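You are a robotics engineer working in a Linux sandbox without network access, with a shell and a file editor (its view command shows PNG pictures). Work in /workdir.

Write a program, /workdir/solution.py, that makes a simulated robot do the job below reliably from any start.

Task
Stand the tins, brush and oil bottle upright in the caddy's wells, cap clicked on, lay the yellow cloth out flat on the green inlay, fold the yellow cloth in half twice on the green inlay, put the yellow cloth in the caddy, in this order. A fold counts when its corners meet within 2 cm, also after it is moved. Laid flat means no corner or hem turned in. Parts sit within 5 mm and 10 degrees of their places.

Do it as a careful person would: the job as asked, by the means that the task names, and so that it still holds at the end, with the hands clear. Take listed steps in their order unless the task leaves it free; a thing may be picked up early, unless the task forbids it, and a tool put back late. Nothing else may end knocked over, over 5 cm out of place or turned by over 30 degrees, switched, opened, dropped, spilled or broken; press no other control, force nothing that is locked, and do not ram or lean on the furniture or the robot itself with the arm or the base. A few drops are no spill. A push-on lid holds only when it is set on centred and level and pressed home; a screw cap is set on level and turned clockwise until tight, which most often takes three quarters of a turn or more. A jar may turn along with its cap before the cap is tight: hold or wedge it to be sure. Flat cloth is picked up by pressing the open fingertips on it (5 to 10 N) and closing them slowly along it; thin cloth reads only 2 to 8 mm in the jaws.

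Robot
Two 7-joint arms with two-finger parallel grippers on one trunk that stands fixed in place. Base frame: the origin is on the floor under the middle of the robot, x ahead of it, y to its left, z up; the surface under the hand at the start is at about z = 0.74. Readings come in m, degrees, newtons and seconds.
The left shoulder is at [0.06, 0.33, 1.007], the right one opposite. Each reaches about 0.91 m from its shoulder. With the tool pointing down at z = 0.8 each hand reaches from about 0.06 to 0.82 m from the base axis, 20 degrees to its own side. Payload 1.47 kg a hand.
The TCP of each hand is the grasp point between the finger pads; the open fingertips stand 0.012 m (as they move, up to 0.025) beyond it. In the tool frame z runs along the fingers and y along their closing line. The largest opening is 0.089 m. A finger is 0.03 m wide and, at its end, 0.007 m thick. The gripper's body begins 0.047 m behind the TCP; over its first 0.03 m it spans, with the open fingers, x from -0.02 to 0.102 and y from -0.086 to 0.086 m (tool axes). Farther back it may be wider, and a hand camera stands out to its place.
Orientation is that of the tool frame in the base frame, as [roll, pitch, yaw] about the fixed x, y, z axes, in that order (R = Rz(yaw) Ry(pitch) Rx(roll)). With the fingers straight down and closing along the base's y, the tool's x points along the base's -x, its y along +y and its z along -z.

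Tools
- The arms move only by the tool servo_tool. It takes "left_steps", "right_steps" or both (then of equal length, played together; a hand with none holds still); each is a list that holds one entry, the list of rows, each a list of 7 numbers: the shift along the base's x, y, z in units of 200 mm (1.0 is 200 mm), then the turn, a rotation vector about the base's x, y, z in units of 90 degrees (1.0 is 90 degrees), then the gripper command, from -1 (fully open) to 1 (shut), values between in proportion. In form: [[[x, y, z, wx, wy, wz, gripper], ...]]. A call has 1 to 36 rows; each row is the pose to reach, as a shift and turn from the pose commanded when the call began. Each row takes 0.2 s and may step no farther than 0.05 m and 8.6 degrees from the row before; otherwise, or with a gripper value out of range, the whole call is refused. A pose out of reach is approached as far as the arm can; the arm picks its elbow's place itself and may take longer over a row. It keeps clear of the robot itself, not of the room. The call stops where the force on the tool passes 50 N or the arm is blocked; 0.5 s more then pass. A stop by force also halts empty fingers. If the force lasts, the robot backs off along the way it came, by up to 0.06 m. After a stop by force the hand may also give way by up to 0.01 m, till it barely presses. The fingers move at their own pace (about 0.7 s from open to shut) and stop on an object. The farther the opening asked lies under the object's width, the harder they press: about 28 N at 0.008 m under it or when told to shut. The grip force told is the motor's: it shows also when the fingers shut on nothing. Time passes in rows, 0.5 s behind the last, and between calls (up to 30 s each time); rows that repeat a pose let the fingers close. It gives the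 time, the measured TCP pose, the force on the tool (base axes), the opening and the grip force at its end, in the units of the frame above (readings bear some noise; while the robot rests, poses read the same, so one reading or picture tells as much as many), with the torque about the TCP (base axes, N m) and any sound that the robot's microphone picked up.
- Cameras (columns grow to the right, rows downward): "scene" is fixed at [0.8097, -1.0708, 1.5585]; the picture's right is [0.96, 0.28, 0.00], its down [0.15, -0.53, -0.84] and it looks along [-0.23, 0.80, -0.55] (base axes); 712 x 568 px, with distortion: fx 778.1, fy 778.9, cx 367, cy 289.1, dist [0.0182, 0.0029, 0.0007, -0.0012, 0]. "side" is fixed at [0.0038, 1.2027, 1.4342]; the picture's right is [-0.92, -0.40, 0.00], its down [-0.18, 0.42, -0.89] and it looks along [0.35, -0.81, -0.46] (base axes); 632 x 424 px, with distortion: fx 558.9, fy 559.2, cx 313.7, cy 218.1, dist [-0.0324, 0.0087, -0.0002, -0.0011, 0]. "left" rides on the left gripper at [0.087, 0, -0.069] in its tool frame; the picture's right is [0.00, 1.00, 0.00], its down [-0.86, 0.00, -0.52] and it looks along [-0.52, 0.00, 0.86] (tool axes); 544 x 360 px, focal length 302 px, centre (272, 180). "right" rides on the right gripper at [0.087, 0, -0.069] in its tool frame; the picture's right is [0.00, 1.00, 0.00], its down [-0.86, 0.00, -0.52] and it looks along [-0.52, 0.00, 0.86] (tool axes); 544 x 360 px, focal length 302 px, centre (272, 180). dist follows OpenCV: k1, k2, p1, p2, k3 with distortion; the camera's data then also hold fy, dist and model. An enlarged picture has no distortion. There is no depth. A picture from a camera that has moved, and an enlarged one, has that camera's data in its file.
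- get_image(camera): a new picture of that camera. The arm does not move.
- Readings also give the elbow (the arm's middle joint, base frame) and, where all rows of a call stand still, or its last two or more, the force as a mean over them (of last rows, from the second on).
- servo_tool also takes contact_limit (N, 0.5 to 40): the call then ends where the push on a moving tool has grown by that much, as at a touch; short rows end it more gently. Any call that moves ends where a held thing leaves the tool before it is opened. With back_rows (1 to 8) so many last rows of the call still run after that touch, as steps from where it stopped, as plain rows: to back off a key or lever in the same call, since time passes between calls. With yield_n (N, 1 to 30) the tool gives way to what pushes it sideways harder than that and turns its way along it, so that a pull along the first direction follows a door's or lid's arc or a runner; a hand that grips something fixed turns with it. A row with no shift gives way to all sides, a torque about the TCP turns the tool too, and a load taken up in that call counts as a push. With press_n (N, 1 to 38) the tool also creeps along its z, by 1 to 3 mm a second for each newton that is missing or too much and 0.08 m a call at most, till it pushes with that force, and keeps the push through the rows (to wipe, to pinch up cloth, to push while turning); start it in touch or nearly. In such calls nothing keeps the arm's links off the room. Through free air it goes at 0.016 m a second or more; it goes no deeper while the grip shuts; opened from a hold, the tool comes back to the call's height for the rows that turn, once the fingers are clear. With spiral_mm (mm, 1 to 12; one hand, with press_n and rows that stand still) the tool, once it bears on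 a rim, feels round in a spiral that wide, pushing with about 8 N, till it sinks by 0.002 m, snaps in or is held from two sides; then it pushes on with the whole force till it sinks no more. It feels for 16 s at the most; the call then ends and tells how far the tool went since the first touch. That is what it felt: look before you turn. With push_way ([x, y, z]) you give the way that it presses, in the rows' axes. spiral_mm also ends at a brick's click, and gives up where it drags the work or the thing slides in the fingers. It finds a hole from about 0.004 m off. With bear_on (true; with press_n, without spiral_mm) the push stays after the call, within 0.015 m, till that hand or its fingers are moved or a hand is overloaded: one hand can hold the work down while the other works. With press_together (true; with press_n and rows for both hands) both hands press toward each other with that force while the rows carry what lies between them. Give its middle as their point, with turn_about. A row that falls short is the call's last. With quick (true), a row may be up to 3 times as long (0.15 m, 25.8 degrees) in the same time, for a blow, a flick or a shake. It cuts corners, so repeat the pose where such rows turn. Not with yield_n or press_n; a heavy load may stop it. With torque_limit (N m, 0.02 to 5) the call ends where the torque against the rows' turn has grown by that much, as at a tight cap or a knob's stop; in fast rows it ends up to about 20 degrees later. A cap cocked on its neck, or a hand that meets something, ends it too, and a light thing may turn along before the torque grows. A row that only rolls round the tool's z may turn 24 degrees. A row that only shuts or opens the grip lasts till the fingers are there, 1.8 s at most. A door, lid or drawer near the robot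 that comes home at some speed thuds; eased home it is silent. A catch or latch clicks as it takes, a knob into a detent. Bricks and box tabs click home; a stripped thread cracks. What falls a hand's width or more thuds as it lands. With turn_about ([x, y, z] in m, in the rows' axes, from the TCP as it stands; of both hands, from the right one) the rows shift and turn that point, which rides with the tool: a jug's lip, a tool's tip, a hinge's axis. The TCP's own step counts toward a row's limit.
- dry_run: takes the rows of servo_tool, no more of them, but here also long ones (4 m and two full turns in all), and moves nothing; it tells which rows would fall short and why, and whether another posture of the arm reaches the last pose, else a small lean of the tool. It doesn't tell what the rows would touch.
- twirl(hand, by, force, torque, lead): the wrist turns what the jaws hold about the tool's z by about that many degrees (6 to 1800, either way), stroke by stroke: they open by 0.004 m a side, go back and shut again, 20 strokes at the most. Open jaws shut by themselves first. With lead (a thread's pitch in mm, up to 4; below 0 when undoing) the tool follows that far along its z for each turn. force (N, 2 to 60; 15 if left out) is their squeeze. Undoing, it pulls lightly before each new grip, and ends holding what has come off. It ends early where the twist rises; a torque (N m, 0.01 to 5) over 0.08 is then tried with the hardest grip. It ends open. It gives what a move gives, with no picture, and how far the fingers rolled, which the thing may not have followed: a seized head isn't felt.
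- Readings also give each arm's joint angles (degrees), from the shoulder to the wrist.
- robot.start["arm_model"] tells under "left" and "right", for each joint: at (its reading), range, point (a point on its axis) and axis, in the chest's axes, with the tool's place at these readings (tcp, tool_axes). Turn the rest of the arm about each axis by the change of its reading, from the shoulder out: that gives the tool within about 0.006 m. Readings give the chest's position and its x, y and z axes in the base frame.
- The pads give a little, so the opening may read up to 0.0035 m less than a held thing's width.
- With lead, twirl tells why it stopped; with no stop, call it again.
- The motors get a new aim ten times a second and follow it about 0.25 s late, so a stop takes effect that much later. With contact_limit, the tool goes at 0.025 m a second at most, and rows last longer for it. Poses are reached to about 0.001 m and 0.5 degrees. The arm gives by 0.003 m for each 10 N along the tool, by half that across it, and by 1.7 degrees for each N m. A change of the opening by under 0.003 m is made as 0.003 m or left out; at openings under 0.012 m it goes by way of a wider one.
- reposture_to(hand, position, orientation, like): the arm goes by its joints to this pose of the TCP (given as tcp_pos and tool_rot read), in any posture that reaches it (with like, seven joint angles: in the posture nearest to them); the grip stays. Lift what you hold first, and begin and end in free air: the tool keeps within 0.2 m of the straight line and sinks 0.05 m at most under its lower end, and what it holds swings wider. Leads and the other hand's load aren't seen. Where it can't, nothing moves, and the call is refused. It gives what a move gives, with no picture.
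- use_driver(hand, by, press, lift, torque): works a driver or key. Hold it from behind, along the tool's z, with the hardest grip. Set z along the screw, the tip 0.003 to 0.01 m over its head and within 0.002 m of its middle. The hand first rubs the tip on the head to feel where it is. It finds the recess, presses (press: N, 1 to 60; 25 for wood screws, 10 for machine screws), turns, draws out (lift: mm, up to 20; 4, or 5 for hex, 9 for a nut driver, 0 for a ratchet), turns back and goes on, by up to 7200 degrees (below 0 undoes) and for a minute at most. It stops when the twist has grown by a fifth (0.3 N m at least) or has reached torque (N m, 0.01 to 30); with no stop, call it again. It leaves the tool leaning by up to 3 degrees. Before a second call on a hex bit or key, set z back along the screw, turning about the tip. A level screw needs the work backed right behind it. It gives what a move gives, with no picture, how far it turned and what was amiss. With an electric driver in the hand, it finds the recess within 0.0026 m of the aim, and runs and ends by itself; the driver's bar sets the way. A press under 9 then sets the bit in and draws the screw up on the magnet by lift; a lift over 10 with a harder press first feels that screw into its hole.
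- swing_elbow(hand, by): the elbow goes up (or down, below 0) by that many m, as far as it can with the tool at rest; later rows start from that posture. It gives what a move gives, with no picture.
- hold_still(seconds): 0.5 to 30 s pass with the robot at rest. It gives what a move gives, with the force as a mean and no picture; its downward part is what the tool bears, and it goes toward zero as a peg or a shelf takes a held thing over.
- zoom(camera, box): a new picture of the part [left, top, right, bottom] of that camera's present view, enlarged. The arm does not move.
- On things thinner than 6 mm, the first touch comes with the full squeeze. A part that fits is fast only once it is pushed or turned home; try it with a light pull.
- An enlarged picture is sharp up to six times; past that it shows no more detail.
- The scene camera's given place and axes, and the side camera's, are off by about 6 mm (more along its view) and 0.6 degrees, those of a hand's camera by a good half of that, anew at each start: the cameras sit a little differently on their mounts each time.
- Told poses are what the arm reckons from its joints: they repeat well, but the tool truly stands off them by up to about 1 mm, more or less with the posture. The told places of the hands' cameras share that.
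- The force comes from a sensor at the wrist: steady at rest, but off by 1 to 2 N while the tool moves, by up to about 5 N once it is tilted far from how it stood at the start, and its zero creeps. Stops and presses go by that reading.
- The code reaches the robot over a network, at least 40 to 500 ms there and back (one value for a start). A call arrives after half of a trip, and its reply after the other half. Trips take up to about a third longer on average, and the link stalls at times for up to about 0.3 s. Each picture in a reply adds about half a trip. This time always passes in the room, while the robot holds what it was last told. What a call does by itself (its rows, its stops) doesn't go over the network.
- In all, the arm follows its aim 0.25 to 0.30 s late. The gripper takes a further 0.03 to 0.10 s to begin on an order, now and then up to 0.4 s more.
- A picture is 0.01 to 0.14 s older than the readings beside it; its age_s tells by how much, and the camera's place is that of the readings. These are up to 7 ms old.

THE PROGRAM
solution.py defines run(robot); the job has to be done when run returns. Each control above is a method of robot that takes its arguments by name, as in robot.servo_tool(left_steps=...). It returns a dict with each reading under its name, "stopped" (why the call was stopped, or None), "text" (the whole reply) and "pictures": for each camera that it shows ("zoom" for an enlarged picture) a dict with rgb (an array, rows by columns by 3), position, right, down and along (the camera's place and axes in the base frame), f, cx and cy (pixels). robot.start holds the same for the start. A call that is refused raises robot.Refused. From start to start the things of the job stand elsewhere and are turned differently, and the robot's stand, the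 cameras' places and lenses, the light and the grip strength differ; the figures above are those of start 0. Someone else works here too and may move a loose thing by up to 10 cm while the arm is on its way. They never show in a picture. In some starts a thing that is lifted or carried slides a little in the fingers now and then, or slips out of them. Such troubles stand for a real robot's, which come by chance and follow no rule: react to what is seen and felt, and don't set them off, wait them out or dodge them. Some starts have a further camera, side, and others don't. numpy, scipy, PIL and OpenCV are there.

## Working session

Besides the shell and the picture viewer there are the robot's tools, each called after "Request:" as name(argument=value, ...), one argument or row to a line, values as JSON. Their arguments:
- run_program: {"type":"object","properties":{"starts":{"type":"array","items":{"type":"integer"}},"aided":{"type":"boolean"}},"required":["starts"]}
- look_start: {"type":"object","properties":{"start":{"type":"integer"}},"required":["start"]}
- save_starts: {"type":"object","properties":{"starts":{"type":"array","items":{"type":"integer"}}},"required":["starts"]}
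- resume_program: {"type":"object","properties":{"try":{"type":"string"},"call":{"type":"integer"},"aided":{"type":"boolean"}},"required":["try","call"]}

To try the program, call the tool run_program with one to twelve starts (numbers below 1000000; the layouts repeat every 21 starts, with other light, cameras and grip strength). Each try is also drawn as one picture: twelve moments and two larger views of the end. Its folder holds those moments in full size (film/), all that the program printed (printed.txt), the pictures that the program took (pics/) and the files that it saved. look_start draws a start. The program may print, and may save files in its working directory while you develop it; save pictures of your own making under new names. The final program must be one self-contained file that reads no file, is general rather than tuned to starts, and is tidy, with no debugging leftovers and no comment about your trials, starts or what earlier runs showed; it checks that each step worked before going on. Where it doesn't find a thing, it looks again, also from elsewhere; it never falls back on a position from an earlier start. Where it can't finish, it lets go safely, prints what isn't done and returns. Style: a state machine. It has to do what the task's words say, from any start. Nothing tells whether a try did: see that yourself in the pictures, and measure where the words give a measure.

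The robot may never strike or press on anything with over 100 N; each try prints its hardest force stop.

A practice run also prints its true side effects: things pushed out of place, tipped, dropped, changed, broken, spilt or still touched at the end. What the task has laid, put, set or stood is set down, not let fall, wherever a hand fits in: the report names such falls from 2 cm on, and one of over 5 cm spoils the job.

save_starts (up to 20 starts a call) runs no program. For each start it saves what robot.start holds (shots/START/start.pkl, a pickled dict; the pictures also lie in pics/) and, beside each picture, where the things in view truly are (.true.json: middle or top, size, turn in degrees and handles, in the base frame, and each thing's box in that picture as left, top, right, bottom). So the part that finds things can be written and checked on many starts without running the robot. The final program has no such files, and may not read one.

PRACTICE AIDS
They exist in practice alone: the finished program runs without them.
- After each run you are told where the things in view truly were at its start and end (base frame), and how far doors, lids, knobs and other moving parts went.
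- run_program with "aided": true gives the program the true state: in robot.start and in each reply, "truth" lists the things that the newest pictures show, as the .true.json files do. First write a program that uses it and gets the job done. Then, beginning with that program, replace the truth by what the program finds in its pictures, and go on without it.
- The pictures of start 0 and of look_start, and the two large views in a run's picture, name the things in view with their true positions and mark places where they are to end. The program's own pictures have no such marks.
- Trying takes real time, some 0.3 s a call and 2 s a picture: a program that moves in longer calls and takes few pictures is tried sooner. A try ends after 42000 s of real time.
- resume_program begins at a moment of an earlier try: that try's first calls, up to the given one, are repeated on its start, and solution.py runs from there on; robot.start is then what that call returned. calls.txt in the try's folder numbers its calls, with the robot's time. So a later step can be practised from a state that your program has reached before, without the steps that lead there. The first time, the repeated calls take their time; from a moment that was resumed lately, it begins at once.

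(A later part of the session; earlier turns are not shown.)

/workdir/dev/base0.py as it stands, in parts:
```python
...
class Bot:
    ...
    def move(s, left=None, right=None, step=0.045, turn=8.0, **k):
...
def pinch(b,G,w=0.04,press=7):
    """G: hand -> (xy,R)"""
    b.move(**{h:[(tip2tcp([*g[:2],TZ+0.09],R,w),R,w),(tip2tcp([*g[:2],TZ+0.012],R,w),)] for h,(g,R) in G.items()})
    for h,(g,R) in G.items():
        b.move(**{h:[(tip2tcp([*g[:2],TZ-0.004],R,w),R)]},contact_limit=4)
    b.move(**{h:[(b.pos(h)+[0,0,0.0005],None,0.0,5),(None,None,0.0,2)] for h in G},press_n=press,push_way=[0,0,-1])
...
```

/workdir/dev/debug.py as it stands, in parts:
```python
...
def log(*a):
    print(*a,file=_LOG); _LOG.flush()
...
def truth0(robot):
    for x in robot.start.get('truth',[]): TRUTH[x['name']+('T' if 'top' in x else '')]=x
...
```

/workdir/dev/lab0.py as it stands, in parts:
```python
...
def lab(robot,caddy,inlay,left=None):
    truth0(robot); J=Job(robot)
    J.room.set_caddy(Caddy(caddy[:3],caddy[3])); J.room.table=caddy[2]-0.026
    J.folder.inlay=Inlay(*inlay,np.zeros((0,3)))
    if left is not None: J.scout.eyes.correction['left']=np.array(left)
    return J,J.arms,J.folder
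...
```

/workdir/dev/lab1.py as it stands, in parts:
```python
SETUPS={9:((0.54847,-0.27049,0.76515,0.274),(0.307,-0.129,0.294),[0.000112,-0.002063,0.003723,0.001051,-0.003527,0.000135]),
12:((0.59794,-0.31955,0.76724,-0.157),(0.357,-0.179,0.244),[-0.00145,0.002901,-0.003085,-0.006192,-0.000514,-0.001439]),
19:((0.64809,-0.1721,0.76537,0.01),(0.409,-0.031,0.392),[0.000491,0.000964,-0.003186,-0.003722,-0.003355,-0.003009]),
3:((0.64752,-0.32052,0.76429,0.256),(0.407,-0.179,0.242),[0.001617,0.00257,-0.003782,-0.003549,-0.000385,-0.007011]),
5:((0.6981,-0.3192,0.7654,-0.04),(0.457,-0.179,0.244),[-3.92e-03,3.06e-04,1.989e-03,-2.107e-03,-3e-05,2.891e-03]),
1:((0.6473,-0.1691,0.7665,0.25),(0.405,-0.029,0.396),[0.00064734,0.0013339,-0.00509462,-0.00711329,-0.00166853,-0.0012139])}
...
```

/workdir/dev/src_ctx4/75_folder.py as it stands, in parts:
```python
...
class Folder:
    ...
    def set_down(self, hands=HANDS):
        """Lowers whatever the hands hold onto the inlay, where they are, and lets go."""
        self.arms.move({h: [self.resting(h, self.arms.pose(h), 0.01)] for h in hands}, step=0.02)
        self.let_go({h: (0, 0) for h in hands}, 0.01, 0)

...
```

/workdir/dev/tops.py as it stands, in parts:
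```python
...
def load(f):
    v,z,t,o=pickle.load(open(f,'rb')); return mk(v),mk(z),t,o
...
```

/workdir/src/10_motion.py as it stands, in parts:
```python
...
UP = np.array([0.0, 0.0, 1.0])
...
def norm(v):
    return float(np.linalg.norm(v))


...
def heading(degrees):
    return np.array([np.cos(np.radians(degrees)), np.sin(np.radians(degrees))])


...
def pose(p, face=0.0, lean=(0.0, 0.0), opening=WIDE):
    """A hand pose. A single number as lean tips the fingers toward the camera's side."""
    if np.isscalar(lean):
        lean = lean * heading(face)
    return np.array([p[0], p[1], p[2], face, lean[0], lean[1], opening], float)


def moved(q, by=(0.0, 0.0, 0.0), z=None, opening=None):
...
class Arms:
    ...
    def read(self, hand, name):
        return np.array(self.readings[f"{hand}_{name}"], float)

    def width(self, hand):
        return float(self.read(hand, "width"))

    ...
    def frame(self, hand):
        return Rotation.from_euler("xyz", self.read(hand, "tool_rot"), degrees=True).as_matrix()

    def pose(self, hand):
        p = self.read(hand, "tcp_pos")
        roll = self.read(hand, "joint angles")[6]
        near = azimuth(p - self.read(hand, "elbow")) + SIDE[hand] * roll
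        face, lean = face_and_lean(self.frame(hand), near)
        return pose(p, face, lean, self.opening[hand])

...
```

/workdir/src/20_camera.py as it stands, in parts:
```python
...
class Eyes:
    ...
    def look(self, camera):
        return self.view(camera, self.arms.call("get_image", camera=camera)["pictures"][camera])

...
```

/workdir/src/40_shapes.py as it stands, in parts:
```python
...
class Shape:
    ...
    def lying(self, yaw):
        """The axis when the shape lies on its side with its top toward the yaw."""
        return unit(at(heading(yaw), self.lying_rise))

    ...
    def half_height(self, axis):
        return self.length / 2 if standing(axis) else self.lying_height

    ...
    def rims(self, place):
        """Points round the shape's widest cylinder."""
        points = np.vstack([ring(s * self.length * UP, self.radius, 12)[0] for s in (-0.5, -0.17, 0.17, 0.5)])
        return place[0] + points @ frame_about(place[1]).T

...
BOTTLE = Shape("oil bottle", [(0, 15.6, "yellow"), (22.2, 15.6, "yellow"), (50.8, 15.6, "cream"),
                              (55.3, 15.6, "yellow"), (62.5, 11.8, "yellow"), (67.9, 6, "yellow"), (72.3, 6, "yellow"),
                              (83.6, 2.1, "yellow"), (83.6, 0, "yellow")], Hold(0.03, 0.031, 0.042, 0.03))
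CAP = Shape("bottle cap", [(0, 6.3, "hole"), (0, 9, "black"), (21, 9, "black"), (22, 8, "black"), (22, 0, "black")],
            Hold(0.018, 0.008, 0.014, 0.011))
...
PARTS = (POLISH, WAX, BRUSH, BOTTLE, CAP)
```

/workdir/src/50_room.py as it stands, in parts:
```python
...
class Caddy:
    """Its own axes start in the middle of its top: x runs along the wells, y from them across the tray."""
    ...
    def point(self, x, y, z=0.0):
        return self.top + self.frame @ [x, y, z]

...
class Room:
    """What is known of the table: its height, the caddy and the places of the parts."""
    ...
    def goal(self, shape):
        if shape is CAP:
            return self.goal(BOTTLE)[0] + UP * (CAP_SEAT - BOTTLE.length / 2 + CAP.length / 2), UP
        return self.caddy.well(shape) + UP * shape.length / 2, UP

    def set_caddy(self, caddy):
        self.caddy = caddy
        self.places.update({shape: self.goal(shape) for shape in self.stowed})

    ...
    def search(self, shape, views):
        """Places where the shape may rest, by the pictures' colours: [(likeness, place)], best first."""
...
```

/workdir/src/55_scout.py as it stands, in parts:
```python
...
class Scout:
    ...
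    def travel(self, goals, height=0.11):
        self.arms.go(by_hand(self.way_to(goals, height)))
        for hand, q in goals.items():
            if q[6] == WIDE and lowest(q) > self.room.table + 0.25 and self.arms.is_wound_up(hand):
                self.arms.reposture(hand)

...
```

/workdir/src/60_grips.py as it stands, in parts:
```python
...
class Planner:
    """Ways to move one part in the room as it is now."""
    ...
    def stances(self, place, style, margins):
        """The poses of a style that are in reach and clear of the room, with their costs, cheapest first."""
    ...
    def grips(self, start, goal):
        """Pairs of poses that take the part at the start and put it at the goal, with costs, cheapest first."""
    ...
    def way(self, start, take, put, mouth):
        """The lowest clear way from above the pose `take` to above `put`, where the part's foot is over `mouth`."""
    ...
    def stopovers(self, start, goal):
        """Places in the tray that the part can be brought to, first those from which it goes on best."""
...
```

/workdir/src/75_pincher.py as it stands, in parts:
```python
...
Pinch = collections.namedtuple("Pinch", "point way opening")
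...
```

```bash
cd /workdir; cat src/50_room.py; cat dev/mk.sh dev/e9.py dev/lab0.py dev/lab1.py dev/m12.py; cat dev/flow.py dev/lh.py dev/mc.py
```

```text
# ----------------------------------------------------------------------------
# The caddy, and where everything stands
# ----------------------------------------------------------------------------

class Caddy:
    """Its own axes start in the middle of its top: x runs along the wells, y from them across the tray."""

    HALF = np.array([0.125, 0.1325])
    HEIGHT, DEPTH, WALL = 0.026, 0.021, 0.005
    TRAY_EDGE, WELL_ROW = -0.0625, -0.0975
    WELLS = {POLISH: (-0.089, 0.0255), WAX: (-0.02, 0.021), BOTTLE: (0.042, 0.0169), BRUSH: (0.098, 0.0079)}

    def __init__(self, top, yaw):
        self.top, self.yaw = np.array(top, float), yaw
        self.frame = turning(np.radians(yaw) * UP)

    def point(self, x, y, z=0.0):
        return self.top + self.frame @ [x, y, z]

    def local(self, points):
        return (points - self.top) @ self.frame

    def well(self, shape):
        """The middle of the floor of the shape's well."""
        return self.point(self.WELLS[shape][0], self.WELL_ROW, -self.DEPTH)

    def tray(self, x=0.0, y=0.0):
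        return self.point(x, (self.TRAY_EDGE + self.HALF[1] - self.WALL) / 2 + y, -self.DEPTH)

    def over_tray(self, points):
        x, y, _ = np.moveaxis(self.local(points), -1, 0)
        return (np.abs(x) < self.HALF[0] - self.WALL) & (y > self.TRAY_EDGE) & (y < self.HALF[1] - self.WALL)

    def distance(self, points):
        (a, b), w, p = self.HALF, self.WALL, self.local(points)
        boxes = np.array([(-a, -b, 0, a, self.TRAY_EDGE), (-a, -b, 0, w - a, b), (a - w, -b, 0, a, b),
                          (-a, b - w, 0, a, b), (-a, -b, -self.DEPTH, a, b)])
        p = p[..., None, :]
        excess = np.concatenate([np.maximum(boxes[:, :2] - p[..., :2], p[..., :2] - boxes[:, 3:]),
                                 p[..., 2:] - boxes[:, 2:3]], -1)
        return beyond(excess).min(-1)

    def edges(self, filled=()):
        a, b = self.HALF
        found = [ring((x, self.WELL_ROW, 0), r, 36) for shape, (x, r) in self.WELLS.items() if shape not in filled]
        found += [line((s * a, 0.006 - b, 0), (s * a, b - 0.006, 0), 30) for s in (-1, 1)]
        found += [line((0.01 - a, y, 0), (a - 0.01, y, 0), 30) for y in (-b, self.TRAY_EDGE, b)]
        return np.vstack([f[0] for f in found]), np.vstack([f[1] for f in found])

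    def fit(self, views, slide, filled=(), spread=None):
        """The caddy that suits the pictures' edges, and how well. A spread for the caddy's shift and turn
        that goes on with one for the camera's shift and turn also gives the camera's mounting error."""
        points, tangents = self.edges(filled)

        def carry(x, view, p):
            if len(x) > 4:
                view.correct(x[4:])
            return self.top + x[:3] + p @ (turning(x[3] * UP) @ self.frame).T

        x, share = fit_edges(views, lambda *_: (points, tangents @ self.frame.T), carry,
                             spread or (slide, slide, 0.0002, 4 * slide), slide)
        return Caddy(self.top + x[:3], self.yaw + np.degrees(x[3])), share, x[4:]

    @classmethod
    def find(cls, view, table, filled=()):
        """The caddy, if the picture shows most of it."""
        plan = Plan((0.15, -0.85), (1.15, 0.45), 0.003)
        teal = view.sample(view.colours["teal"], plan.points(table + cls.HEIGHT)) > 0.5
        for piece in pieces(opened(closed(teal, 3), 2), 1000)[:2]:
            middle, size, angle = cv2.minAreaRect(outline(piece).astype(np.float32))
            if np.abs(np.sort(size) * plan.cell - 2 * cls.HALF).max() < 0.03:
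                top = at(plan.place(middle), table + cls.HEIGHT)
                fits = [cls(top, wrap(angle + 90 * k)).fit([view], 0.012, filled) for k in range(4)]
                caddy, share, _ = max(fits, key=lambda fit: fit[1])
                if share > 0.45:
                    return caddy
        return None


class Room:
    """What is known of the table: its height, the caddy and the places of the parts."""

    def __init__(self):
        self.table = 0.74
        self.caddy = None
        self.places = {}
        self.stowed = []

    def goal(self, shape):
        if shape is CAP:
            return self.goal(BOTTLE)[0] + UP * (CAP_SEAT - BOTTLE.length / 2 + CAP.length / 2), UP
        return self.caddy.well(shape) + UP * shape.length / 2, UP

    def set_caddy(self, caddy):
        self.caddy = caddy
        self.places.update({shape: self.goal(shape) for shape in self.stowed})

    def clearance(self, centres, radii=0.0, without=None):
        """From spheres to the nearest thing, leaving out the part named."""
        distances = [centres[..., 2] - self.table, self.caddy.distance(centres)]
        distances += [shape.distance(place, centres) for shape, place in self.places.items() if shape is not without]
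        return float((np.min(distances, axis=0) - radii).min())

    def resting(self, shape, xy, axis):
        """The centres that the shape has when it rests over the points xy."""
        centres = np.concatenate([xy, np.full((len(xy), 1), self.table)], 1)
        caddy = self.caddy
        inside = (np.abs(caddy.local(centres)[:, :2]) < caddy.HALF).all(1)
        sunk = caddy.over_tray(centres)
        for owner, (_, radius) in caddy.WELLS.items():
            if standing(axis) and radius > shape.hold.width / 2:
                sunk |= np.linalg.norm(xy - caddy.well(owner)[:2], axis=1) < radius - shape.radius + 0.005
        centres[:, 2] += inside * caddy.HEIGHT - sunk * caddy.DEPTH + shape.half_height(axis)
        return centres

    def seeds(self, shape, views):
        """Patches of the shape's colours and of about its size: (view, pixel, height along the shape)."""
        points, _, areas, colours = shape.skin
        keys = sorted(set(colours) & {"red", "cream", "yellow", "blue", "black"})
        for view, colour, least in itertools.product(views, keys, (0.4, 0.9)):
            _, _, stats, middles = cv2.connectedComponentsWithStats((view.colours[colour] > least).astype(np.uint8))
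            band = colours == colour
            spots = view.on_level(middles, self.table + 0.02)
            size = stats[:, cv2.CC_STAT_AREA] * (np.linalg.norm(spots - view.position, axis=1) / view.focal[0]) ** 2
            ratio = np.abs(np.log(size / (0.12 * areas[band].sum()) + 1e-9))
            near = (np.abs(spots[:, :2] - [0.62, -0.1]) < [0.42, 0.6]).all(1)
            for k in [k for k in np.argsort(ratio) if ratio[k] < 1.7 and near[k]][:5]:
                yield view, middles[k], np.average(points[band, 2], weights=areas[band])

    def search(self, shape, views):
        """Places where the shape may rest, by the pictures' colours: [(likeness, place)], best first."""
        grid = np.stack(np.meshgrid(*[np.linspace(-1, 1, 7)] * 2), -1).reshape(-1, 2)

        def best_near(xy, axis, span):
            centres = self.resting(shape, xy + span * grid, axis)
            seeing = [view for view in views if view.sees(centres).mean() > 0.7]
            scores = sum((shape.likeness(view, centres, axis) for view in seeing), np.zeros(len(grid)))
            return scores.max() / (len(seeing) + 0.3 * (len(views) > 1) + 1e-9), (centres[np.argmax(scores)], axis)

        found, tried = [], collections.defaultdict(list)
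        for (view, pixel, height), axis in itertools.product(self.seeds(shape, views), shape.resting_axes()):
            spot = view.on_level(pixel, self.table + shape.half_height(axis) + height * axis[2]) - height * axis
            if all(norm(spot - other) > 0.005 for other in tried[tuple(axis)]):
                tried[tuple(axis)].append(spot)
                found.append(best_near(spot[:2], axis, 0.01))
        found = [best_near(centre[:2], axis, 0.003) for _, (centre, axis) in sorted(found, key=lambda f: -f[0])[:16]]
        return sorted(found, key=lambda f: -f[0])
#!/bin/bash
cd /workdir; cat src/*.py dev/debug.py "$@" > solution.py; python3 -c "import ast;ast.parse(open('solution.py').read())"
import random
def skip_parts(J):
    A=J.arms; J.get_ready(); J.scout.eyes.look('scene')
    b=TRUTH['dusting brush']; q=pinching(Pinch(np.array(b['centre'][:2]),0,0.035),0.743,b['yaw'],0)
    J.scout.travel({'right':q}); A.move({'right':[moved(q,opening=0)]*3})
    q2=pose([J.room.caddy.top[0]+0.0,J.room.caddy.top[1]-0.165,q[2]+0.001],0,0,0)
    A.go({'right':[moved(q,(0,0,0.13),opening=0),moved(q2,(0,0,0.13)),q2,moved(q2,opening=0.025),moved(q2,(0,0,0.15),opening=0.025)]})
class Lab(Job):
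    LIMIT=4500
    def get_ready(self):
        if self.room.caddy is None and not hasattr(self,'x'):
            self.x=1; skip_parts(Job0(self))
        return self.find_inlay
    def look_at_cloth(self):
        if _time.time()-_T0>self.LIMIT: print('time up'); return None
        return Job.look_at_cloth(self)
    def finish(self): self.scout.park(*HANDS)
class Job0:
    def __init__(self,J): self.arms,self.scout,self.room=J.arms,J.scout,J.room; self.get_ready=lambda:Job.get_ready(J)
def run(robot):
    truth0(robot); J=Lab(robot); J.run(); print('done',J.done,'rounds',J.rounds,int(_time.time()-_T0))

def variant():
    k=int(open('/workdir/dev/variant.txt').read()); open('/workdir/dev/variant.txt','w').write(str(k+1)); print('variant',k); return k
def lab(robot,caddy,inlay,left=None):
    truth0(robot); J=Job(robot)
    J.room.set_caddy(Caddy(caddy[:3],caddy[3])); J.room.table=caddy[2]-0.026
    J.folder.inlay=Inlay(*inlay,np.zeros((0,3)))
    if left is not None: J.scout.eyes.correction['left']=np.array(left)
    return J,J.arms,J.folder
def corners(A,tag=''):
    A.call('zoom',camera='scene',box=[150,100,550,500]); c=np.array(TRUTH['yellow cloth']['own_corners'])
    d=np.linalg.norm(c[:,None]-c[None],axis=2)
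    print(tag,(c*1000).round().astype(int).tolist(),'max',round(d.max()*1000),'w',[A.width(h) for h in HANDS]); return c
def logtips(self,tag): corners(self.arms,'  '+tag)
SETUPS={9:((0.54847,-0.27049,0.76515,0.274),(0.307,-0.129,0.294),[0.000112,-0.002063,0.003723,0.001051,-0.003527,0.000135]),
12:((0.59794,-0.31955,0.76724,-0.157),(0.357,-0.179,0.244),[-0.00145,0.002901,-0.003085,-0.006192,-0.000514,-0.001439]),
19:((0.64809,-0.1721,0.76537,0.01),(0.409,-0.031,0.392),[0.000491,0.000964,-0.003186,-0.003722,-0.003355,-0.003009]),
3:((0.64752,-0.32052,0.76429,0.256),(0.407,-0.179,0.242),[0.001617,0.00257,-0.003782,-0.003549,-0.000385,-0.007011]),
5:((0.6981,-0.3192,0.7654,-0.04),(0.457,-0.179,0.244),[-3.92e-03,3.06e-04,1.989e-03,-2.107e-03,-3e-05,2.891e-03]),
1:((0.6473,-0.1691,0.7665,0.25),(0.405,-0.029,0.396),[0.00064734,0.0013339,-0.00509462,-0.00711329,-0.00166853,-0.0012139])}
def job():
    k=int(open('/workdir/dev/variant.txt').read()); open('/workdir/dev/variant.txt','w').write(str(k+1))
    return eval(open('/workdir/dev/jobs.txt').read().strip().split('\n')[k])
def run(robot):
    v=job(); log('JOB',v)
    J,A,F=lab(robot,*SETUPS[v['s']]); A.opening={h:0.0 if A.width(h)<0.015 else A.width(h) for h in HANDS}; n=0
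    J.scout.eyes.grey['right']=np.array([128.,128,128]) if 0 else J.scout.eyes.grey.get('right')
    if J.scout.eyes.grey['right'] is None: del J.scout.eyes.grey['right']
    for step in v['do']:
        if step=='l': sheet=F.look()
        if step=='2': F.fold_second(sheet)
        if step=='s': F.scout.park('left'); F.stow(sheet)
        if step=='t': log('tray',F.in_tray() is not None)
        if step=='p': log('doubled',sheet.doubled); F.shake_out(sheet)
        if step=='c': F.spread(sheet); log('turned',F.turned_over,F.crosswise)
import sys,re,glob,numpy as np
for d in sorted(glob.glob('/workdir/runs/'+sys.argv[1]),key=lambda d:int(d.split('start')[-1])):
    out=[];state=''
    for l in open(d+'/log.txt'):
        t=l.split()
        if not t: continue
        if t[0]=='=====':
            state=t[1]
            m={'settle_cloth':'s','square_cloth':'q','fold_cloth':'F','stow_cloth':'STOW'}.get(state)
            if m: out.append(m)
        if t[0]=='choose': out.append('c')
        if t[0]=='PINCH' and state=='spread_cloth' and t[1] in('3','4','9'): out.append('p' if t[1]!='9' else 'f')
        if t[0]=='TAUT': out.append(f'({float(t[1])*100:.0f})')
        if t[0]=='TROUBLE': out.append('!')
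        if t[0]=='UNWIND': out.append('U')
        if t[0]=='SHEET':
            s=f' {t[1][1:]}:{float(t[3])*100:.0f}'
            m=re.search(r'pairs (.*)',l)
            if m:
                p=eval(m.group(1))
                if max(p)<120: s+=f'<<{max(p)}>>'
                elif max(p[:2])<60: s+=f'<{p[0]},{p[1]}>'
            out.append(s)
    print(d.split('start')[-1],''.join(out)[:900])
"""folds and stows of whole runs"""
exec(open('/workdir/dev/lg.py').read().split('for pat in')[0])
want=sys.argv[2] if len(sys.argv)>2 else '12s'
for d in sorted(glob.glob('/workdir/runs/'+sys.argv[1]),key=lambda d:int(d.split('start')[-1])):
    on=None; last=''; nf=0
    for l in open(d+'/log.txt').read().split('\n'):
        t=l.split()
        if not t: continue
        if t[0]=='=====' and t[1] in('fold_cloth','stow_cloth'):
            on='s' if t[1]=='stow_cloth' else ('1' if 'flat' in last else '2')
            if on not in want: on=None
            else: print('s'+d.split('start')[-1],'#'+t[-1],on,last)
        if t[0]=='SHEET' and ' c ' in l:
            c=np.array(eval(re.search(r' c (.*) pairs',l).group(1)))
            last=' '.join([t[1],''.join(t[4:10]),state(c)])
            if on: print('   ->',last); on=None
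        if on and t[0] in('pinched','hung','straight','laid'):
            c=np.array(eval(l.split(t[0])[1].split('tips')[0])); m=np.array(eval(l.split('tips')[1]))[:,:2].astype(float)
            if t[0]=='pinched':
                u=m[0]-m[1]; u/=np.linalg.norm(u); n=np.array([u[1],-u[0]]); e=c[:,:2]-m[1]
                print('    pinched',w,'n',S(e@n),'u',S(e@u))
            else: print('   ',t[0],state(c).split(' ',1)[1])
        if t[0]=='PINCH': w=l.split('[[')[0].split(' ',5)[-1].replace(' ','').replace('0.00','')
import re,glob,sys,collections
for d in sorted(glob.glob('/workdir/runs/'+sys.argv[1]),key=lambda d:int(d.split('start')[-1])):
    L=open(d+'/log.txt').read().split('\n'); out=[]
    for i,l in enumerate(L):
        if l.strip().startswith('PINCH'):
            t=[float(re.search(r't=([\d.]+)',x).group(1)) for x in L[i-12:i] if x.startswith('#') and 't=None' not in x]
            g=re.findall(r' ([LR])\[[^w]*w([\d.]+) g([\d.]+)',L[i-1])
            out.append('/'.join(f"{h}{float(w)*1000:.0f}:{float(f):.0f}" for h,w,f in g)+f"({t[-3]-t[-4]:.0f}s)")
    print(d.split('start')[-1],' '.join(out[:14]))
```

```bash
cd /workdir; ls runs | tr '\n' ' ' | cut -c1-3000; echo; python3 dev/mc.py '05[3-9]*' | cut -c1-300; grep -B7 -m3 "PINCH" runs/059_start9/log.txt | cut -c1-260 | tail -24
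```

```text
003_start17 004_start0 005_start0 005_start4 005_start9 006_start0 007_start0 007_start1 007_start15 007_start3 007_start7 007_start9 008_start10 008_start14 008_start17 008_start2 008_start6 009_start0 009_start10 009_start14 009_start5 010_start1 010_start10 010_start14 010_start15 010_start20 010_start5 011_start1 011_start10 011_start14 011_start15 011_start20 011_start5 012_start1 013_start1 014_start1 015_start1 016_start1 017_start1 018_start1 019_start1 020_start1 021_start1 022_start1 023_start5 024_start5 025_start5 026_start5 027_start5 028_start12 028_start15 028_start19 028_start2 028_start3 028_start9 029_start5 030_start9 031_start12 032_start12 033_start12 034_start12 035_start12 036_start12 037_start12 038_start12 039_start12 040_start12 041_start9 042_start9 043_start9 044_start9 045_start12 046_start9 047_start9 048_start0 048_start1 048_start10 048_start11 048_start12 048_start15 048_start17 048_start19 048_start2 048_start3 048_start5 048_start9 049_start9 050_start9 051_start9 052_start9 053_start9 054_start9 055_start9 056_start9 057_start9 058_start9 059_start9 

9 R11:25(3s) L2:11(8s)
9 
9 L4:23/R4:26(9s)
9 
9 
9 R11:28(3s) R11:28(3s) R11:26(3s) R10:24(3s)
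9 R11:28(3s) R7:13(3s) R14:26(3s)
#14 servo_tool t=362.9 real14 {'press_n': 9.6, 'push_way': [0, 0, -1]} n4 R[0.4833, 0.1234, 0.7646][92, -3, 0] F[-1.6, -0.7, 9.6] w0.0456 g2.1
   press right 10.0 -0.75 [-2.51  0.42]
#15 servo_tool t=364.4 real9 {'press_n': 9.6, 'push_way': [0, 0, -1]} n4 R[0.4839, 0.1235, 0.7647][91, -3, 0] F[-0.8, -0.9, 9.4] w0.0453 g1.6
   press right 9.8 -0.04 [-3.01  0.33]
#16 servo_tool t=367.4 real23 {'press_n': 9.6, 'push_way': [0, 0, -1]} n11 R[0.463, 0.1232, 0.7674][92, -3, 1] F[2.4, 0.7, 9.9] w0.0108 g25.6
#17 servo_tool t=368.7 real12 {'press_n': 3, 'push_way': [0, 0, -1]} n3 R[0.4611, 0.1224, 0.768][92, -3, 0] F[1.1, 0.8, 3.7] w0.0111 g26.0
#18 servo_tool t=369.9 real8  n2 R[0.4599, 0.1205, 0.7767][92, -3, 0] F[0.0, 0.3, -0.6] w0.0108 g25.1
   PINCH 10 [0.0108] [[91.467, -0.0, 0.0, 0.045]]
--
#39 servo_tool t=408.4 real10 {'press_n': 4.0, 'push_way': [0, 0, -1]} n4 L[0.4816, -0.191, 0.7741][37, -1, 1] F[0.1, 0.2, 4.2] w0.03 g0.7
   press left 4.2 -0.36 [-1.22  1.46]
#40 servo_tool t=410.0 real10 {'press_n': 4.0, 'push_way': [0, 0, -1]} n4 L[0.4816, -0.1912, 0.7741][37, -1, 2] F[-0.2, 0.3, 4.1] w0.03 g0.0
   press left 4.1 0.03 [-1.26  1.68]
#41 servo_tool t=417.9 real46 {'press_n': 4.0, 'push_way': [0, 0, -1]} n11 L[0.4811, -0.1906, 0.774][37, -1, 2] F[0.0, 0.3, 4.2] w0.0021 g11.4
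#42 servo_tool t=419.3 real7 {'press_n': 3, 'push_way': [0, 0, -1]} n3 L[0.481, -0.1905, 0.7742][37, -1, 2] F[0.2, -0.1, 3.1] w0.0021 g11.6
#43 servo_tool t=420.4 real6  n2 L[0.4802, -0.1898, 0.7839][37, -1, 2] F[0.0, 0.5, -0.2] w0.0021 g11.3
   PINCH 4 [0.0021] [[36.71, 0.0, 0.0, 0.03]]
```

```bash
cd /workdir; cat > dev/md.py <<'E'
import re,glob,sys,collections
rows=[]
for d in sorted(glob.glob('/workdir/runs/'+sys.argv[1])):
    try: L=open(d+'/log.txt').read().split('\n')
    except: continue
    for i,l in enumerate(L):
        if l.strip().startswith('PINCH'):
            op=float(re.findall(r'([\d.]+)\]\]',l)[0])
            C=[x for x in L[i-12:i] if x.startswith('#') and 't=None' not in x]
            t=[float(re.search(r't=([\d.]+)',x).group(1)) for x in C]
            g=re.findall(r' ([LR])\[[^w]*w([\d.]+) g([\d.]+)',L[i-1])
            for h,w,f in g: rows.append((d.split('start')[-1],op,h,float(w),float(f),t[-3]-t[-4],len(g)))
by=collections.defaultdict(list)
for r in rows: by[r[0]].append(r)
for s,R in by.items():
    print(s,' '.join(f"{r[2]}{r[1]*1000:.0f}/{r[3]*1000:.1f}:{r[4]:.0f}({r[5]:.0f})" for r in R[:22]))
E
python3 dev/md.py '048*'
```

```text
0 L30/3.5:28(5) L27/3.5:28(5) L34/3.5:4(9) L40/2.7:28(9) L46/3.5:28(8) R46/6.5:24(8) L46/2.5:28(9) R46/3.2:12(9) L46/2.5:28(5) R46/9.5:28(5) L44/2.5:28(5) R44/2.5:28(5) L70/3.5:25(9) R70/4.5:9(9) L30/2.7:8(8) L46/2.7:28(14) R46/2.5:26(14) L46/2.5:28(6) R46/2.7:28(6) L46/6.0:17(4) R46/2.5:28(4) L46/2.5:28(8)
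1 L46/9.6:24(4) R46/10.6:27(4) L46/3.6:29(8) R46/2.3:28(8) L46/2.3:28(8) R46/2.0:28(8) L46/2.3:28(9) R46/2.3:28(9) L46/2.3:28(9) R46/2.3:28(9) L46/2.3:29(4) R46/2.3:28(4) L46/2.3:28(9) R46/4.0:4(9) L46/2.3:28(8) R46/2.0:28(8) L46/2.3:28(9) R46/2.3:27(9) L46/7.9:16(9) R46/4.3:6(9) L30/2.0:26(5) L46/2.6:28(8)
10 L30/2.4:6(9) L30/1.7:21(14) L46/2.9:10(4) R46/8.4:17(4) L46/2.4:22(10) R46/2.4:22(10) L46/2.9:6(9) R46/2.4:19(9) L46/2.4:22(9) R46/3.1:4(9) L46/2.9:10(9) R46/2.9:20(9) L46/1.9:22(4) R46/3.1:23(4) L44/2.4:22(10) R44/2.4:22(10) L70/3.6:6(5) R70/12.7:21(5) L30/2.9:6(8) L30/2.4:22(9) L46/11.3:22(9) R46/2.9:8(9)
11 L30/3.2:28(8) L27/2.4:28(3) L30/2.4:20(4) L46/3.2:28(9) R46/2.4:28(9) L46/2.0:28(14) R46/2.0:24(14) L44/2.4:27(3) R44/2.4:28(3) L70/4.4:20(14) R70/4.4:4(14) R45/3.2:28(3)
12 L46/3.2:9(9) R46/2.8:24(9) L46/2.4:23(4) R46/2.8:22(4) L46/2.4:24(9) R46/2.4:24(9) L44/2.4:24(3) R44/2.4:25(3) L70/4.6:24(5) R70/5.9:18(5) R45/3.8:23(3)
15 L30/2.4:28(4) L46/3.6:4(9) R46/10.0:25(9) L46/2.4:28(12) R46/1.9:28(12) L46/9.6:24(9) R46/2.4:28(9) L46/4.3:4(9) R46/2.4:28(9) L46/2.4:8(9) R46/2.4:28(9) L44/2.4:28(4) R44/2.4:28(4) L70/5.3:5(9) R70/4.8:27(9) R45/9.6:27(3)
17 L30/2.5:28(3) L30/0.0:23(22) L27/1.4:27(4) L30/2.2:28(4) L46/2.5:28(8) R46/2.5:28(8) L46/2.2:28(9) R46/2.2:28(9) L46/2.5:28(8) R46/2.5:28(8) L44/2.5:28(10) R44/2.5:28(10) L70/5.8:4(9) R70/4.0:23(9) L30/2.5:13(8) L46/6.8:7(9) R46/2.5:28(9) L46/2.5:28(9) R46/2.5:28(9) L46/2.9:5(4) R46/8.3:27(4) L46/1.4:28(8)
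19 L30/1.6:19(4) L46/2.4:28(9) R46/1.9:29(9) L46/2.4:28(5) R46/1.9:28(5) L46/2.4:28(9) R46/2.4:28(9) L46/2.4:28(3) R46/2.9:4(3) L46/2.4:28(5) R46/2.4:28(5) L44/2.4:28(3) R44/2.4:28(3) L70/3.2:28(4) R70/7.6:21(4) R45/7.9:9(3)
2 L30/3.2:28(8) L27/3.2:18(3) L34/3.2:9(8) L40/3.2:28(8) L30/1.8:20(3) L30/1.0:19(4) L27/2.1:24(4) L46/3.2:5(8) R46/3.8:28(8) L46/3.5:28(9) R46/2.1:28(9) L46/4.6:4(9) R46/2.4:28(9) L46/3.8:29(9) R46/2.4:28(9) L46/2.4:28(8) R46/2.4:28(8) L46/3.5:28(9) R46/2.4:28(9) L46/3.2:28(10) R46/2.4:28(10) L46/5.6:3(9)
3 L30/3.2:28(4) L27/7.1:19(8) L34/3.6:6(3) L40/2.8:28(8) L46/4.1:28(9) R46/4.1:28(9) L46/4.8:28(5) R46/2.0:28(5) L46/2.4:28(8) R46/2.4:28(8) L44/2.4:28(5) R44/2.4:28(5) L70/3.2:22(9) R70/4.1:28(9) R45/9.9:26(3)
5 L30/3.2:28(3) L27/3.2:28(8) L34/4.1:28(5) L40/5.2:19(9) L30/0.0:22(5) L27/0.4:0(8) L34/2.0:28(4) L30/0.0:7(9) L27/0.0:23(3) L34/2.0:28(3) L30/2.0:28(4) L30/2.4:28(10) L46/10.4:25(9) R46/2.4:28(9) L46/2.4:28(9) R46/2.0:28(9) L46/2.4:28(9) R46/2.4:28(9) L46/7.1:18(9) R46/2.0:28(9) L46/2.4:28(5) R46/2.4:28(5)
9 L30/4.5:28(3) L27/5.1:4(9) L34/4.5:28(5) L40/4.5:27(9) L30/2.4:15(8) L46/2.1:28(9) R46/3.3:27(9) L46/2.4:28(9) R46/2.1:28(9) L44/2.4:28(5) R44/2.4:28(5) L70/3.6:21(9) R70/4.5:26(9) R45/2.4:28(3)
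```

```bash
cd /workdir; cat > dev/m13.py <<'E'
def run(robot):
    t=[x for x in robot.start['truth'] if 'caddy' in x['name'] and 'top' in x]
    truth0(robot)
    c=[x for x in robot.start['truth'] if x['name']=='yellow cloth'][0]
    cad=[x for x in robot.start['truth'] if 'caddy' in x['name']][0]
    p=np.array(cad.get('centre') or cad.get('top'))
    s=min(SETUPS,key=lambda s:norm(np.array(SETUPS[s][0][:2])-p[:2])); log('setup',s)
    J,A,F=lab(robot,*SETUPS[s])
    sheet=F.look()
    for k in range(12):
        pt=sheet.middle+0.03*heading(k*67)
        q=F.stances('left',Pinch(pt,k*15,0.046),0,F.OFFS)[0][1]
        F.scout.travel({'left':moved(q,0.03*UP)},height=0.03)
        F.pinch({'left':q},7,lift=0.02)
        st=lambda:f"{A.width('left')*1000:.1f}:{float(A.read('left','finger_force')):.0f}"
        o=[st()]
        if A.read('left','finger_force')<26:
            A.move({'left':[moved(A.pose('left'),opening=0.0035)]}); o.append(st())
            A.move({'left':[moved(A.pose('left'),opening=0.0)]}); o.append(st())
        print(' '.join(o),end=' | ')
        F.set_down(['left'])
E
dev/mk.sh dev/lab0.py dev/lab1.py dev/m13.py; python3 - <<'E'
import json,glob
f=glob.glob('/workdir/shots/9/pics/*scene.true.json') or glob.glob('/workdir/shots/9/**/*.true.json',recursive=True)
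print(f[:1]); d=json.load(open(f[0])); 
for x in (d if isinstance(d,list) else d.get('things',d)): print(x['name'],list(x.keys())[:8])
E
```

```text
['/workdir/shots/9/pics/000_scene.true.json']
polish tin ['name', 'centre', 'size', 'yaw', 'tilt', 'foot_top_z', 'box']
wax tin ['name', 'centre', 'size', 'yaw', 'tilt', 'foot_top_z', 'box']
oil bottle ['name', 'centre', 'size', 'yaw', 'tilt', 'foot_top_z', 'box']
dusting brush ['name', 'centre', 'size', 'yaw', 'tilt', 'foot_top_z', 'box']
black bottle cap ['name', 'centre', 'size', 'yaw', 'tilt', 'foot_top_z', 'box']
yellow cloth ['name', 'centre', 'corners', 'top_z', 'own_corners', 'lies_open', 'box']
green inlay ['name', 'top', 'size', 'yaw']
caddy ['name', 'top', 'size', 'yaw']
caddy ['name', 'centre', 'size', 'yaw', 'tilt', 'foot_top_z', 'box']
```

Request:
run_program(
  starts=[9,12,3],
  aided=true,
)

```text
start 9: the program ran to its end; ended at 319 s after 184 calls; force stops 0; side effects: polishing cloth is still touched; picture: runs/060_start9/film.png
truly, at the start (base frame, m): polish tin middle [0.358, -0.185, 0.762], turned -168.0 degrees; wax tin middle [0.33, -0.364, 0.762], turned 113.0 degrees; oil bottle middle [0.333, -0.301, 0.782], turned 73.0 degrees; dusting brush middle [0.463, -0.07, 0.748], turned 13.0 degrees; black bottle cap middle [0.326, -0.44, 0.749], turned 136.0 degrees; yellow cloth middle [0.486, 0.041, 0.757], its own corners [[0.405, 0.061, 0.741], [0.372, 0.008, 0.762], [0.581, -0.027, 0.741], [0.606, 0.154, 0.742]], 31% lying open; green inlay top [0.588, 0.227, 0.74], turned -90.0 degrees; caddy top [0.548, -0.238, 0.745], turned -90.0 degrees; caddy middle [0.548, -0.27, 0.753], turned -90.0 degrees
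truly, at the end (base frame, m): polish tin middle [0.358, -0.185, 0.762], turned -168.0 degrees; wax tin middle [0.33, -0.364, 0.762], turned 113.0 degrees; oil bottle middle [0.333, -0.301, 0.782], turned 73.0 degrees; dusting brush middle [0.463, -0.07, 0.748], turned 13.0 degrees; black bottle cap middle [0.326, -0.44, 0.749], turned 136.0 degrees; yellow cloth middle [0.495, 0.051, 0.761], its own corners [[0.391, 0.073, 0.741], [0.351, 0.022, 0.756], [0.647, -0.006, 0.744], [0.476, 0.133, 0.742]], 33% lying open; green inlay top [0.588, 0.227, 0.74], turned -90.0 degrees; caddy top [0.548, -0.238, 0.745], turned -90.0 degrees; blue t-shirt middle [0.495, 0.382, 0.762], its own corners (two of the hem, then the upper outer ends) [[0.444, 0.359, 0.743], [0.499, 0.388, 0.742], [0.527, 0.32, 0.741], [0.451, 0.497, 0.741]], the middle of its top edge [0.54, 0.417, 0.742], 22% lying open; caddy middle [0.548, -0.27, 0.753], turned -90.0 degrees
3.6:9 4.5:2 3.3:28 | 4.5:27 | 4.8:10 5.1:5 4.5:28 | 5.1:28 | 4.5:28 | 4.5:28 | 6.3:21 6.3:21 6.3:21 | 8.7:22 9.3:18 4.8:28 | 5.7:18 7.5:14 3.9:28 | 3.3:28 | 4.5:3 4.5:3 4.5:3 | 5.1:4 4.8:5 3.9:28 |

start 12: the program ran to its end; ended at 325 s after 187 calls; force stops 0; side effects: none; picture: runs/060_start12/film.png
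truly, at the start (base frame, m): polish tin middle [0.385, -0.22, 0.762], turned 150.0 degrees; wax tin middle [0.411, -0.302, 0.762], turned 77.0 degrees; oil bottle middle [0.401, -0.422, 0.782], turned -117.0 degrees; dusting brush middle [0.476, -0.115, 0.748], turned -3.0 degrees; black bottle cap middle [0.35, -0.312, 0.749], turned 123.0 degrees; yellow cloth middle [0.622, -0.017, 0.757], its own corners [[0.582, 0.045, 0.741], [0.517, 0.008, 0.762], [0.657, -0.16, 0.742], [0.693, 0.071, 0.755]], 26% lying open; green inlay top [0.638, 0.177, 0.74], turned -90.0 degrees; caddy top [0.598, -0.288, 0.745], turned -90.0 degrees; caddy middle [0.598, -0.32, 0.753], turned -90.0 degrees
truly, at the end (base frame, m): polish tin middle [0.385, -0.22, 0.762], turned 150.0 degrees; wax tin middle [0.411, -0.302, 0.762], turned 77.0 degrees; oil bottle middle [0.401, -0.422, 0.782], turned -117.0 degrees; dusting brush middle [0.476, -0.115, 0.748], turned -3.0 degrees; black bottle cap middle [0.35, -0.312, 0.749], turned 123.0 degrees; yellow cloth middle [0.624, -0.021, 0.752], its own corners [[0.577, 0.046, 0.741], [0.504, 0.038, 0.751], [0.749, -0.16, 0.745], [0.648, 0.067, 0.741]], 32% lying open; green inlay top [0.638, 0.177, 0.74], turned -90.0 degrees; caddy top [0.598, -0.288, 0.745], turned -90.0 degrees; caddy middle [0.598, -0.32, 0.753], turned -90.0 degrees; blue t-shirt middle [0.545, 0.332, 0.762], its own corners (two of the hem, then the upper outer ends) [[0.494, 0.309, 0.743], [0.549, 0.338, 0.742], [0.577, 0.27, 0.741], [0.501, 0.447, 0.741]], the middle of its top edge [0.59, 0.367, 0.742], 22% lying open
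4.6:24 5.3:4 4.6:24 | 5.3:24 6.3:6 5.3:24 | 4.9:24 5.3:6 4.9:24 | 9.5:24 9.5:24 9.5:24 | 6.3:3 5.6:6 4.6:24 | 3.5:24 3.5:0 2.4:24 | 6.6:3 5.9:7 4.9:24 | 5.6:11 5.9:6 5.3:24 | 4.9:24 5.6:7 4.9:24 | 3.2:24 3.8:4 3.8:3 | 2.8:11 3.8:0 2.8:24 | 6.3:7 5.9:9 5.3:24 |

start 3: the program ran to its end; ended at 324 s after 193 calls; force stops 0; side effects: polishing cloth is still touched; picture: runs/060_start3/film.png
truly, at the start (base frame, m): polish tin middle [0.477, -0.29, 0.762], turned -89.0 degrees; wax tin middle [0.443, -0.466, 0.762], turned 124.0 degrees; oil bottle middle [0.481, -0.375, 0.782], turned -159.0 degrees; dusting brush middle [0.534, -0.073, 0.748], turned 31.0 degrees; black bottle cap middle [0.414, -0.381, 0.749], turned 166.0 degrees; yellow cloth middle [0.641, 0.004, 0.762], its own corners [[0.575, 0.069, 0.741], [0.52, -0.007, 0.753], [0.699, -0.084, 0.741], [0.67, 0.06, 0.751]], 22% lying open; green inlay top [0.688, 0.177, 0.74], turned -90.0 degrees; caddy top [0.648, -0.288, 0.745], turned -90.0 degrees; caddy middle [0.648, -0.32, 0.753], turned -90.0 degrees
truly, at the end (base frame, m): polish tin middle [0.477, -0.29, 0.762], turned -89.0 degrees; wax tin middle [0.443, -0.466, 0.762], turned 124.0 degrees; oil bottle middle [0.481, -0.375, 0.782], turned -159.0 degrees; dusting brush middle [0.541, -0.086, 0.748], turned 118.0 degrees; black bottle cap middle [0.414, -0.381, 0.749], turned 166.0 degrees; yellow cloth middle [0.645, 0.004, 0.765], its own corners [[0.585, 0.126, 0.741], [0.525, 0.023, 0.744], [0.771, -0.062, 0.741], [0.663, 0.078, 0.761]], 26% lying open; green inlay top [0.688, 0.177, 0.74], turned -90.0 degrees; caddy top [0.648, -0.288, 0.745], turned -90.0 degrees; blue t-shirt middle [0.595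, 0.332, 0.762], its own corners (two of the hem, then the upper outer ends) [[0.544, 0.309, 0.743], [0.599, 0.338, 0.742], [0.627, 0.27, 0.741], [0.551, 0.447, 0.741]], the middle of its top edge [0.64, 0.367, 0.742], 22% lying open; caddy middle [0.648, -0.32, 0.753], turned -90.0 degrees
3.6:28 | 9.7:23 9.7:24 9.7:23 | 4.3:28 | 4.8:28 | 4.8:18 5.6:7 4.8:28 | 4.1:28 | 10.8:23 10.8:23 10.8:23 | 8.4:22 9.7:20 4.8:28 | 5.6:18 6.0:10 5.2:28 | 6.9:14 6.9:14 6.9:14 | 4.8:17 5.2:7 4.3:28 | 8.4:28 |
```

```bash
cd /workdir; grep -v '^#' runs/010_start15/log.txt | cut -c1-230 | sed -n '1,200p' | grep -n -i -E "cap|TROUBLE|caddy " | head -40; cat runs/010_start15/printed.txt | head; sed -n 1,60p src/40_shapes.py
```

```text
2:   caddy [ 0.69767066 -0.21893964  0.76418364] -0.0226332843701572 0.950834879406308 [ 0.00088697 -0.00198507 -0.00072276 -0.00188987 -0.00111086  0.00185097]
5:   caddy check [-0.3  0.1  0. ] 0.06 0.96
10:   survey 1 bottle cap [(np.float64(0.77), [0.487, -0.361, 0.747])]
26:   caddy check [-0.5 -0.6 -0. ] 0.06 0.76
43:   caddy check [-0.1 -0.1 -0. ] 0.03 0.72
72:   caddy check [ 0.7 -1.4  0. ] -0.04 0.84
81:TROUBLE the oil bottle has slipped out
83:   caddy check [ 6.  -0.2  0. ] 0.04 0.28
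84:   caddy [ 0.70707233 -0.26065645  0.76415716] -2.3481501860485863 0.7972560975609756 []
86:   survey 1 bottle cap [(np.float64(0.76), [0.488, -0.362, 0.747])]
102:   caddy check [ 0.3  0.5 -0. ] 0.02 0.71
104:===== locate_part bottle cap
105:   locate bottle cap [ 0.4873 -0.3605  0.7472] [ 0.84  0.55 -0.  ] 1.0 0.83
109:===== take_part bottle cap
110:   route bottle cap take [0.487, -0.36, 0.765, 33.319, -0.0, -0.0, 0.04] put [0.648, -0.226, 0.77, 120.0, 0.0, -0.0, 0.03] way z [0.8, 0.8] [-0.5   0.87  0.  ]
112:===== carry_part bottle cap
113:TROUBLE the right hand did not arrive (stopped in row 12 (right hand): the held thing left the tool; the commanded pose is now the measured one)
114:===== search_part bottle cap
115:   caddy check [-0.1  0.5  0. ] 0.02 0.74
116:   survey 1 bottle cap [(np.float64(0.67), [0.567, -0.343, 0.747])]
117:===== locate_part bottle cap
118:   locate bottle cap [ 0.5684 -0.345   0.7472] [0.04 1.   0.  ] 0.8 0.67
122:===== take_part bottle cap
123:TROUBLE no way was found to carry the bottle cap
124:===== search_part bottle cap
125:   caddy check [-0.2  0.3  0. ] 0.03 0.75
126:   survey 1 bottle cap [(np.float64(0.67), [0.566, -0.344, 0.747])]
127:===== locate_part bottle cap
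128:   locate bottle cap [ 0.5685 -0.3449  0.7472] [0.04 1.   0.  ] 0.9 0.67
132:===== take_part bottle cap
133:TROUBLE no way was found to carry the bottle cap
134:===== search_part bottle cap
135:   caddy check [-0.2  0.2  0. ] 0.02 0.74
136:   survey 1 bottle cap [(np.float64(0.69), [0.567, -0.345, 0.747])]
137:===== locate_part bottle cap
138:   locate bottle cap [ 0.568  -0.3473  0.7472] [ 0.05  1.   -0.  ] 0.71 0.73
142:===== take_part bottle cap
143:TROUBLE no way was found to carry the bottle cap
144:===== search_part bottle cap
145:   caddy check [-0.4  0.   0. ] 0.03 0.77
Setback: the oil bottle has slipped out
Setback: the right hand did not arrive (stopped in row 12 (right hand): the held thing left the tool; the commanded pose is now the measured one)
Setback: no way was found to carry the bottle cap
Setback: no way was found to carry the bottle cap
Setback: no way was found to carry the bottle cap
Setback: no way was found to carry the bottle cap
Setback: no way was found to carry the bottle cap
Setback: no way was found to carry the bottle cap
Setback: no way was found to carry the bottle cap


# ----------------------------------------------------------------------------
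# The tins, the brush, the bottle and its cap: turned shapes with coloured bands
# ----------------------------------------------------------------------------

Hold = collections.namedtuple("Hold", "width top aslant across")
RESTING = (0.01, 0.01, 0.0002, 0.001, 0.001, 0.25)
LOOSE = (0.01, 0.01, 0.01, 0.2, 0.2, 0.2)


def standing(axis):
    return abs(axis[2]) > 0.7


def frame_about(axis):
    first = unit(np.cross(axis, [0.3, 0.5, 0.7]))
    return np.stack([first, np.cross(axis, first), axis], 1)


def beyond(excess):
    """The signed distance to a box, from how far a point lies beyond each pair of its faces."""
    return np.linalg.norm(np.maximum(excess, 0), axis=-1) + np.minimum(excess.max(-1), 0)


class Shape:
    """A solid of revolution. Its profile runs from the middle of the foot to the middle of the top,
    as (height, radius, colour of the stretch that ends there) in mm. Its place is (centre, axis).
    hold gives its width in the jaws and the heights where they take it: from the top, aslant, across."""

    def __init__(self, name, profile, hold):
        self.name = name
        self.hold = hold
        self.length = max(row[0] for row in profile) / 1000
        self.heights = np.array([0] + [row[0] for row in profile]) / 1000 - self.length / 2
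        self.radii = np.array([0] + [row[1] for row in profile]) / 1000
        self.colours = [row[2] for row in profile]
        self.radius = self.radii.max()
        ends = list(zip(self.heights, self.radii))
        self.lying_height, self.lying_rise = max(((r * t - u * s) / (t - s), (u - r) / (t - s))
                                                 for s, r in ends if s < 0 for t, u in ends if t > 0)

    def lying(self, yaw):
        """The axis when the shape lies on its side with its top toward the yaw."""
        return unit(at(heading(yaw), self.lying_rise))

    def resting_axes(self):
        on_end = [UP] if self.length > 2 * self.hold.width else [UP, -UP]
        return on_end + [self.lying(yaw) for yaw in range(0, 360, 15)]

    def stretches(self):
        """Each stretch of the profile: its ends (height, radius), its outward normal and its colour."""
        ends = np.stack([self.heights, self.radii], 1)
        return [(a, b, across(unit(b - a)), colour) for a, b, colour in zip(ends, ends[1:], self.colours)]

    def skin(self):
        """Points of the surface in the shape's own axes, with their normals, areas and colours."""
        out = ring((0, 0, 0), 1, 14)[0]
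        rows = []
```

```bash
cd /workdir; sed -n '/^POLISH/,$p' src/40_shapes.py | head -40; cat > dev/pl1.py <<'E'
import glob,time
src=''.join(open(f).read() for f in sorted(glob.glob('/workdir/src/*.py')))
exec(src); log=lambda *a:None
room=Room(); room.set_caddy(Caddy([0.707,-0.2607,0.766],-2.3)); room.stowed=[s for s in PARTS if s is not CAP]; room.set_caddy(room.caddy)
def solve(shape,start):
    room.places[shape]=start; P=Planner(room,shape); goal=room.goal(shape)
    def route_to(place,mouth):
        for _,w,take,put in P.grips(start,place)[:10]:
            if P.way(start,moved(take,opening=w),moved(put,opening=w),mouth): return take
    r=route_to(goal,room.goal(BOTTLE)[0][2]+BOTTLE.length/2 if shape is CAP else room.caddy.top[2])
    if r is not None: return 'D'
    for place in P.stopovers(start,goal)[:6]:
        if route_to(place,room.caddy.top[2]) is not None: return 's'
    return '-'
c=room.caddy
for y in (-0.085,0.05):
  for gap in (0.0,0.002,0.005,0.01):
    o=[]
    for ax in [CAP.lying(a) for a in (90,60,30,0,180)]+[UP,-UP]:
        ext=np.abs((CAP.rims((np.zeros(3),ax)))@c.frame[:,0]).max()
        p=c.point(-0.125-gap-ext,y); p[2]=0.74+CAP.half_height(ax)
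        t=time.time(); o.append(solve(CAP,(p,ax)))
    print(y,gap,o,round(time.time()-t,1),flush=True)
E
timeout 570 python3 dev/pl1.py
```

```text
POLISH = Shape("polish tin", [(0, 24, "grey"), (5, 24, "grey"), (30.4, 24, "cream"), (33.5, 24.2, "grey"),
                              (43, 24.2, "red"), (44, 23.2, "red"), (44, 0, "red")], Hold(0.047, 0.027, 0.032, 0.022))
WAX = Shape("wax tin", [(0, 19.7, "grey"), (7.4, 19.7, "grey"), (32.5, 19.7, "yellow"), (35.6, 19.9, "grey"),
                        (44, 19.9, "cream"), (45, 18.9, "cream"), (45, 0, "cream")], Hold(0.039, 0.027, 0.032, 0.022))
BRUSH = Shape("brush", [(0, 6, "blue"), (1, 7.1, "blue"), (52.5, 7.1, "blue"), (64.7, 7.2, "steel"),
                        (81.3, 9.4, "tan"), (87, 8.2, "tan"), (87, 0, "tan")], Hold(0.014, 0.05, 0.051, 0.034))
BOTTLE = Shape("oil bottle", [(0, 15.6, "yellow"), (22.2, 15.6, "yellow"), (50.8, 15.6, "cream"),
                              (55.3, 15.6, "yellow"), (62.5, 11.8, "yellow"), (67.9, 6, "yellow"), (72.3, 6, "yellow"),
                              (83.6, 2.1, "yellow"), (83.6, 0, "yellow")], Hold(0.03, 0.031, 0.042, 0.03))
CAP = Shape("bottle cap", [(0, 6.3, "hole"), (0, 9, "black"), (21, 9, "black"), (22, 8, "black"), (22, 0, "black")],
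            Hold(0.018, 0.008, 0.014, 0.011))
CAP_SEAT = 0.067
PARTS = (POLISH, WAX, BRUSH, BOTTLE, CAP)
-0.085 0.0 ['-', '-', '-', '-', '-', '-', '-'] 0.4
-0.085 0.002 ['-', '-', '-', '-', '-', '-', '-'] 0.4
-0.085 0.005 ['s', '-', '-', '-', '-', '-', '-'] 0.4
-0.085 0.01 ['s', 's', '-', 's', 's', 'D', '-'] 0.4
0.05 0.0 ['-', '-', '-', '-', '-', 'D', '-'] 0.5
0.05 0.002 ['-', '-', '-', '-', '-', 'D', '-'] 0.5
0.05 0.005 ['s', '-', '-', '-', '-', '-', '-'] 0.3
0.05 0.01 ['s', 's', '-', 's', 's', 'D', '-'] 0.5
```

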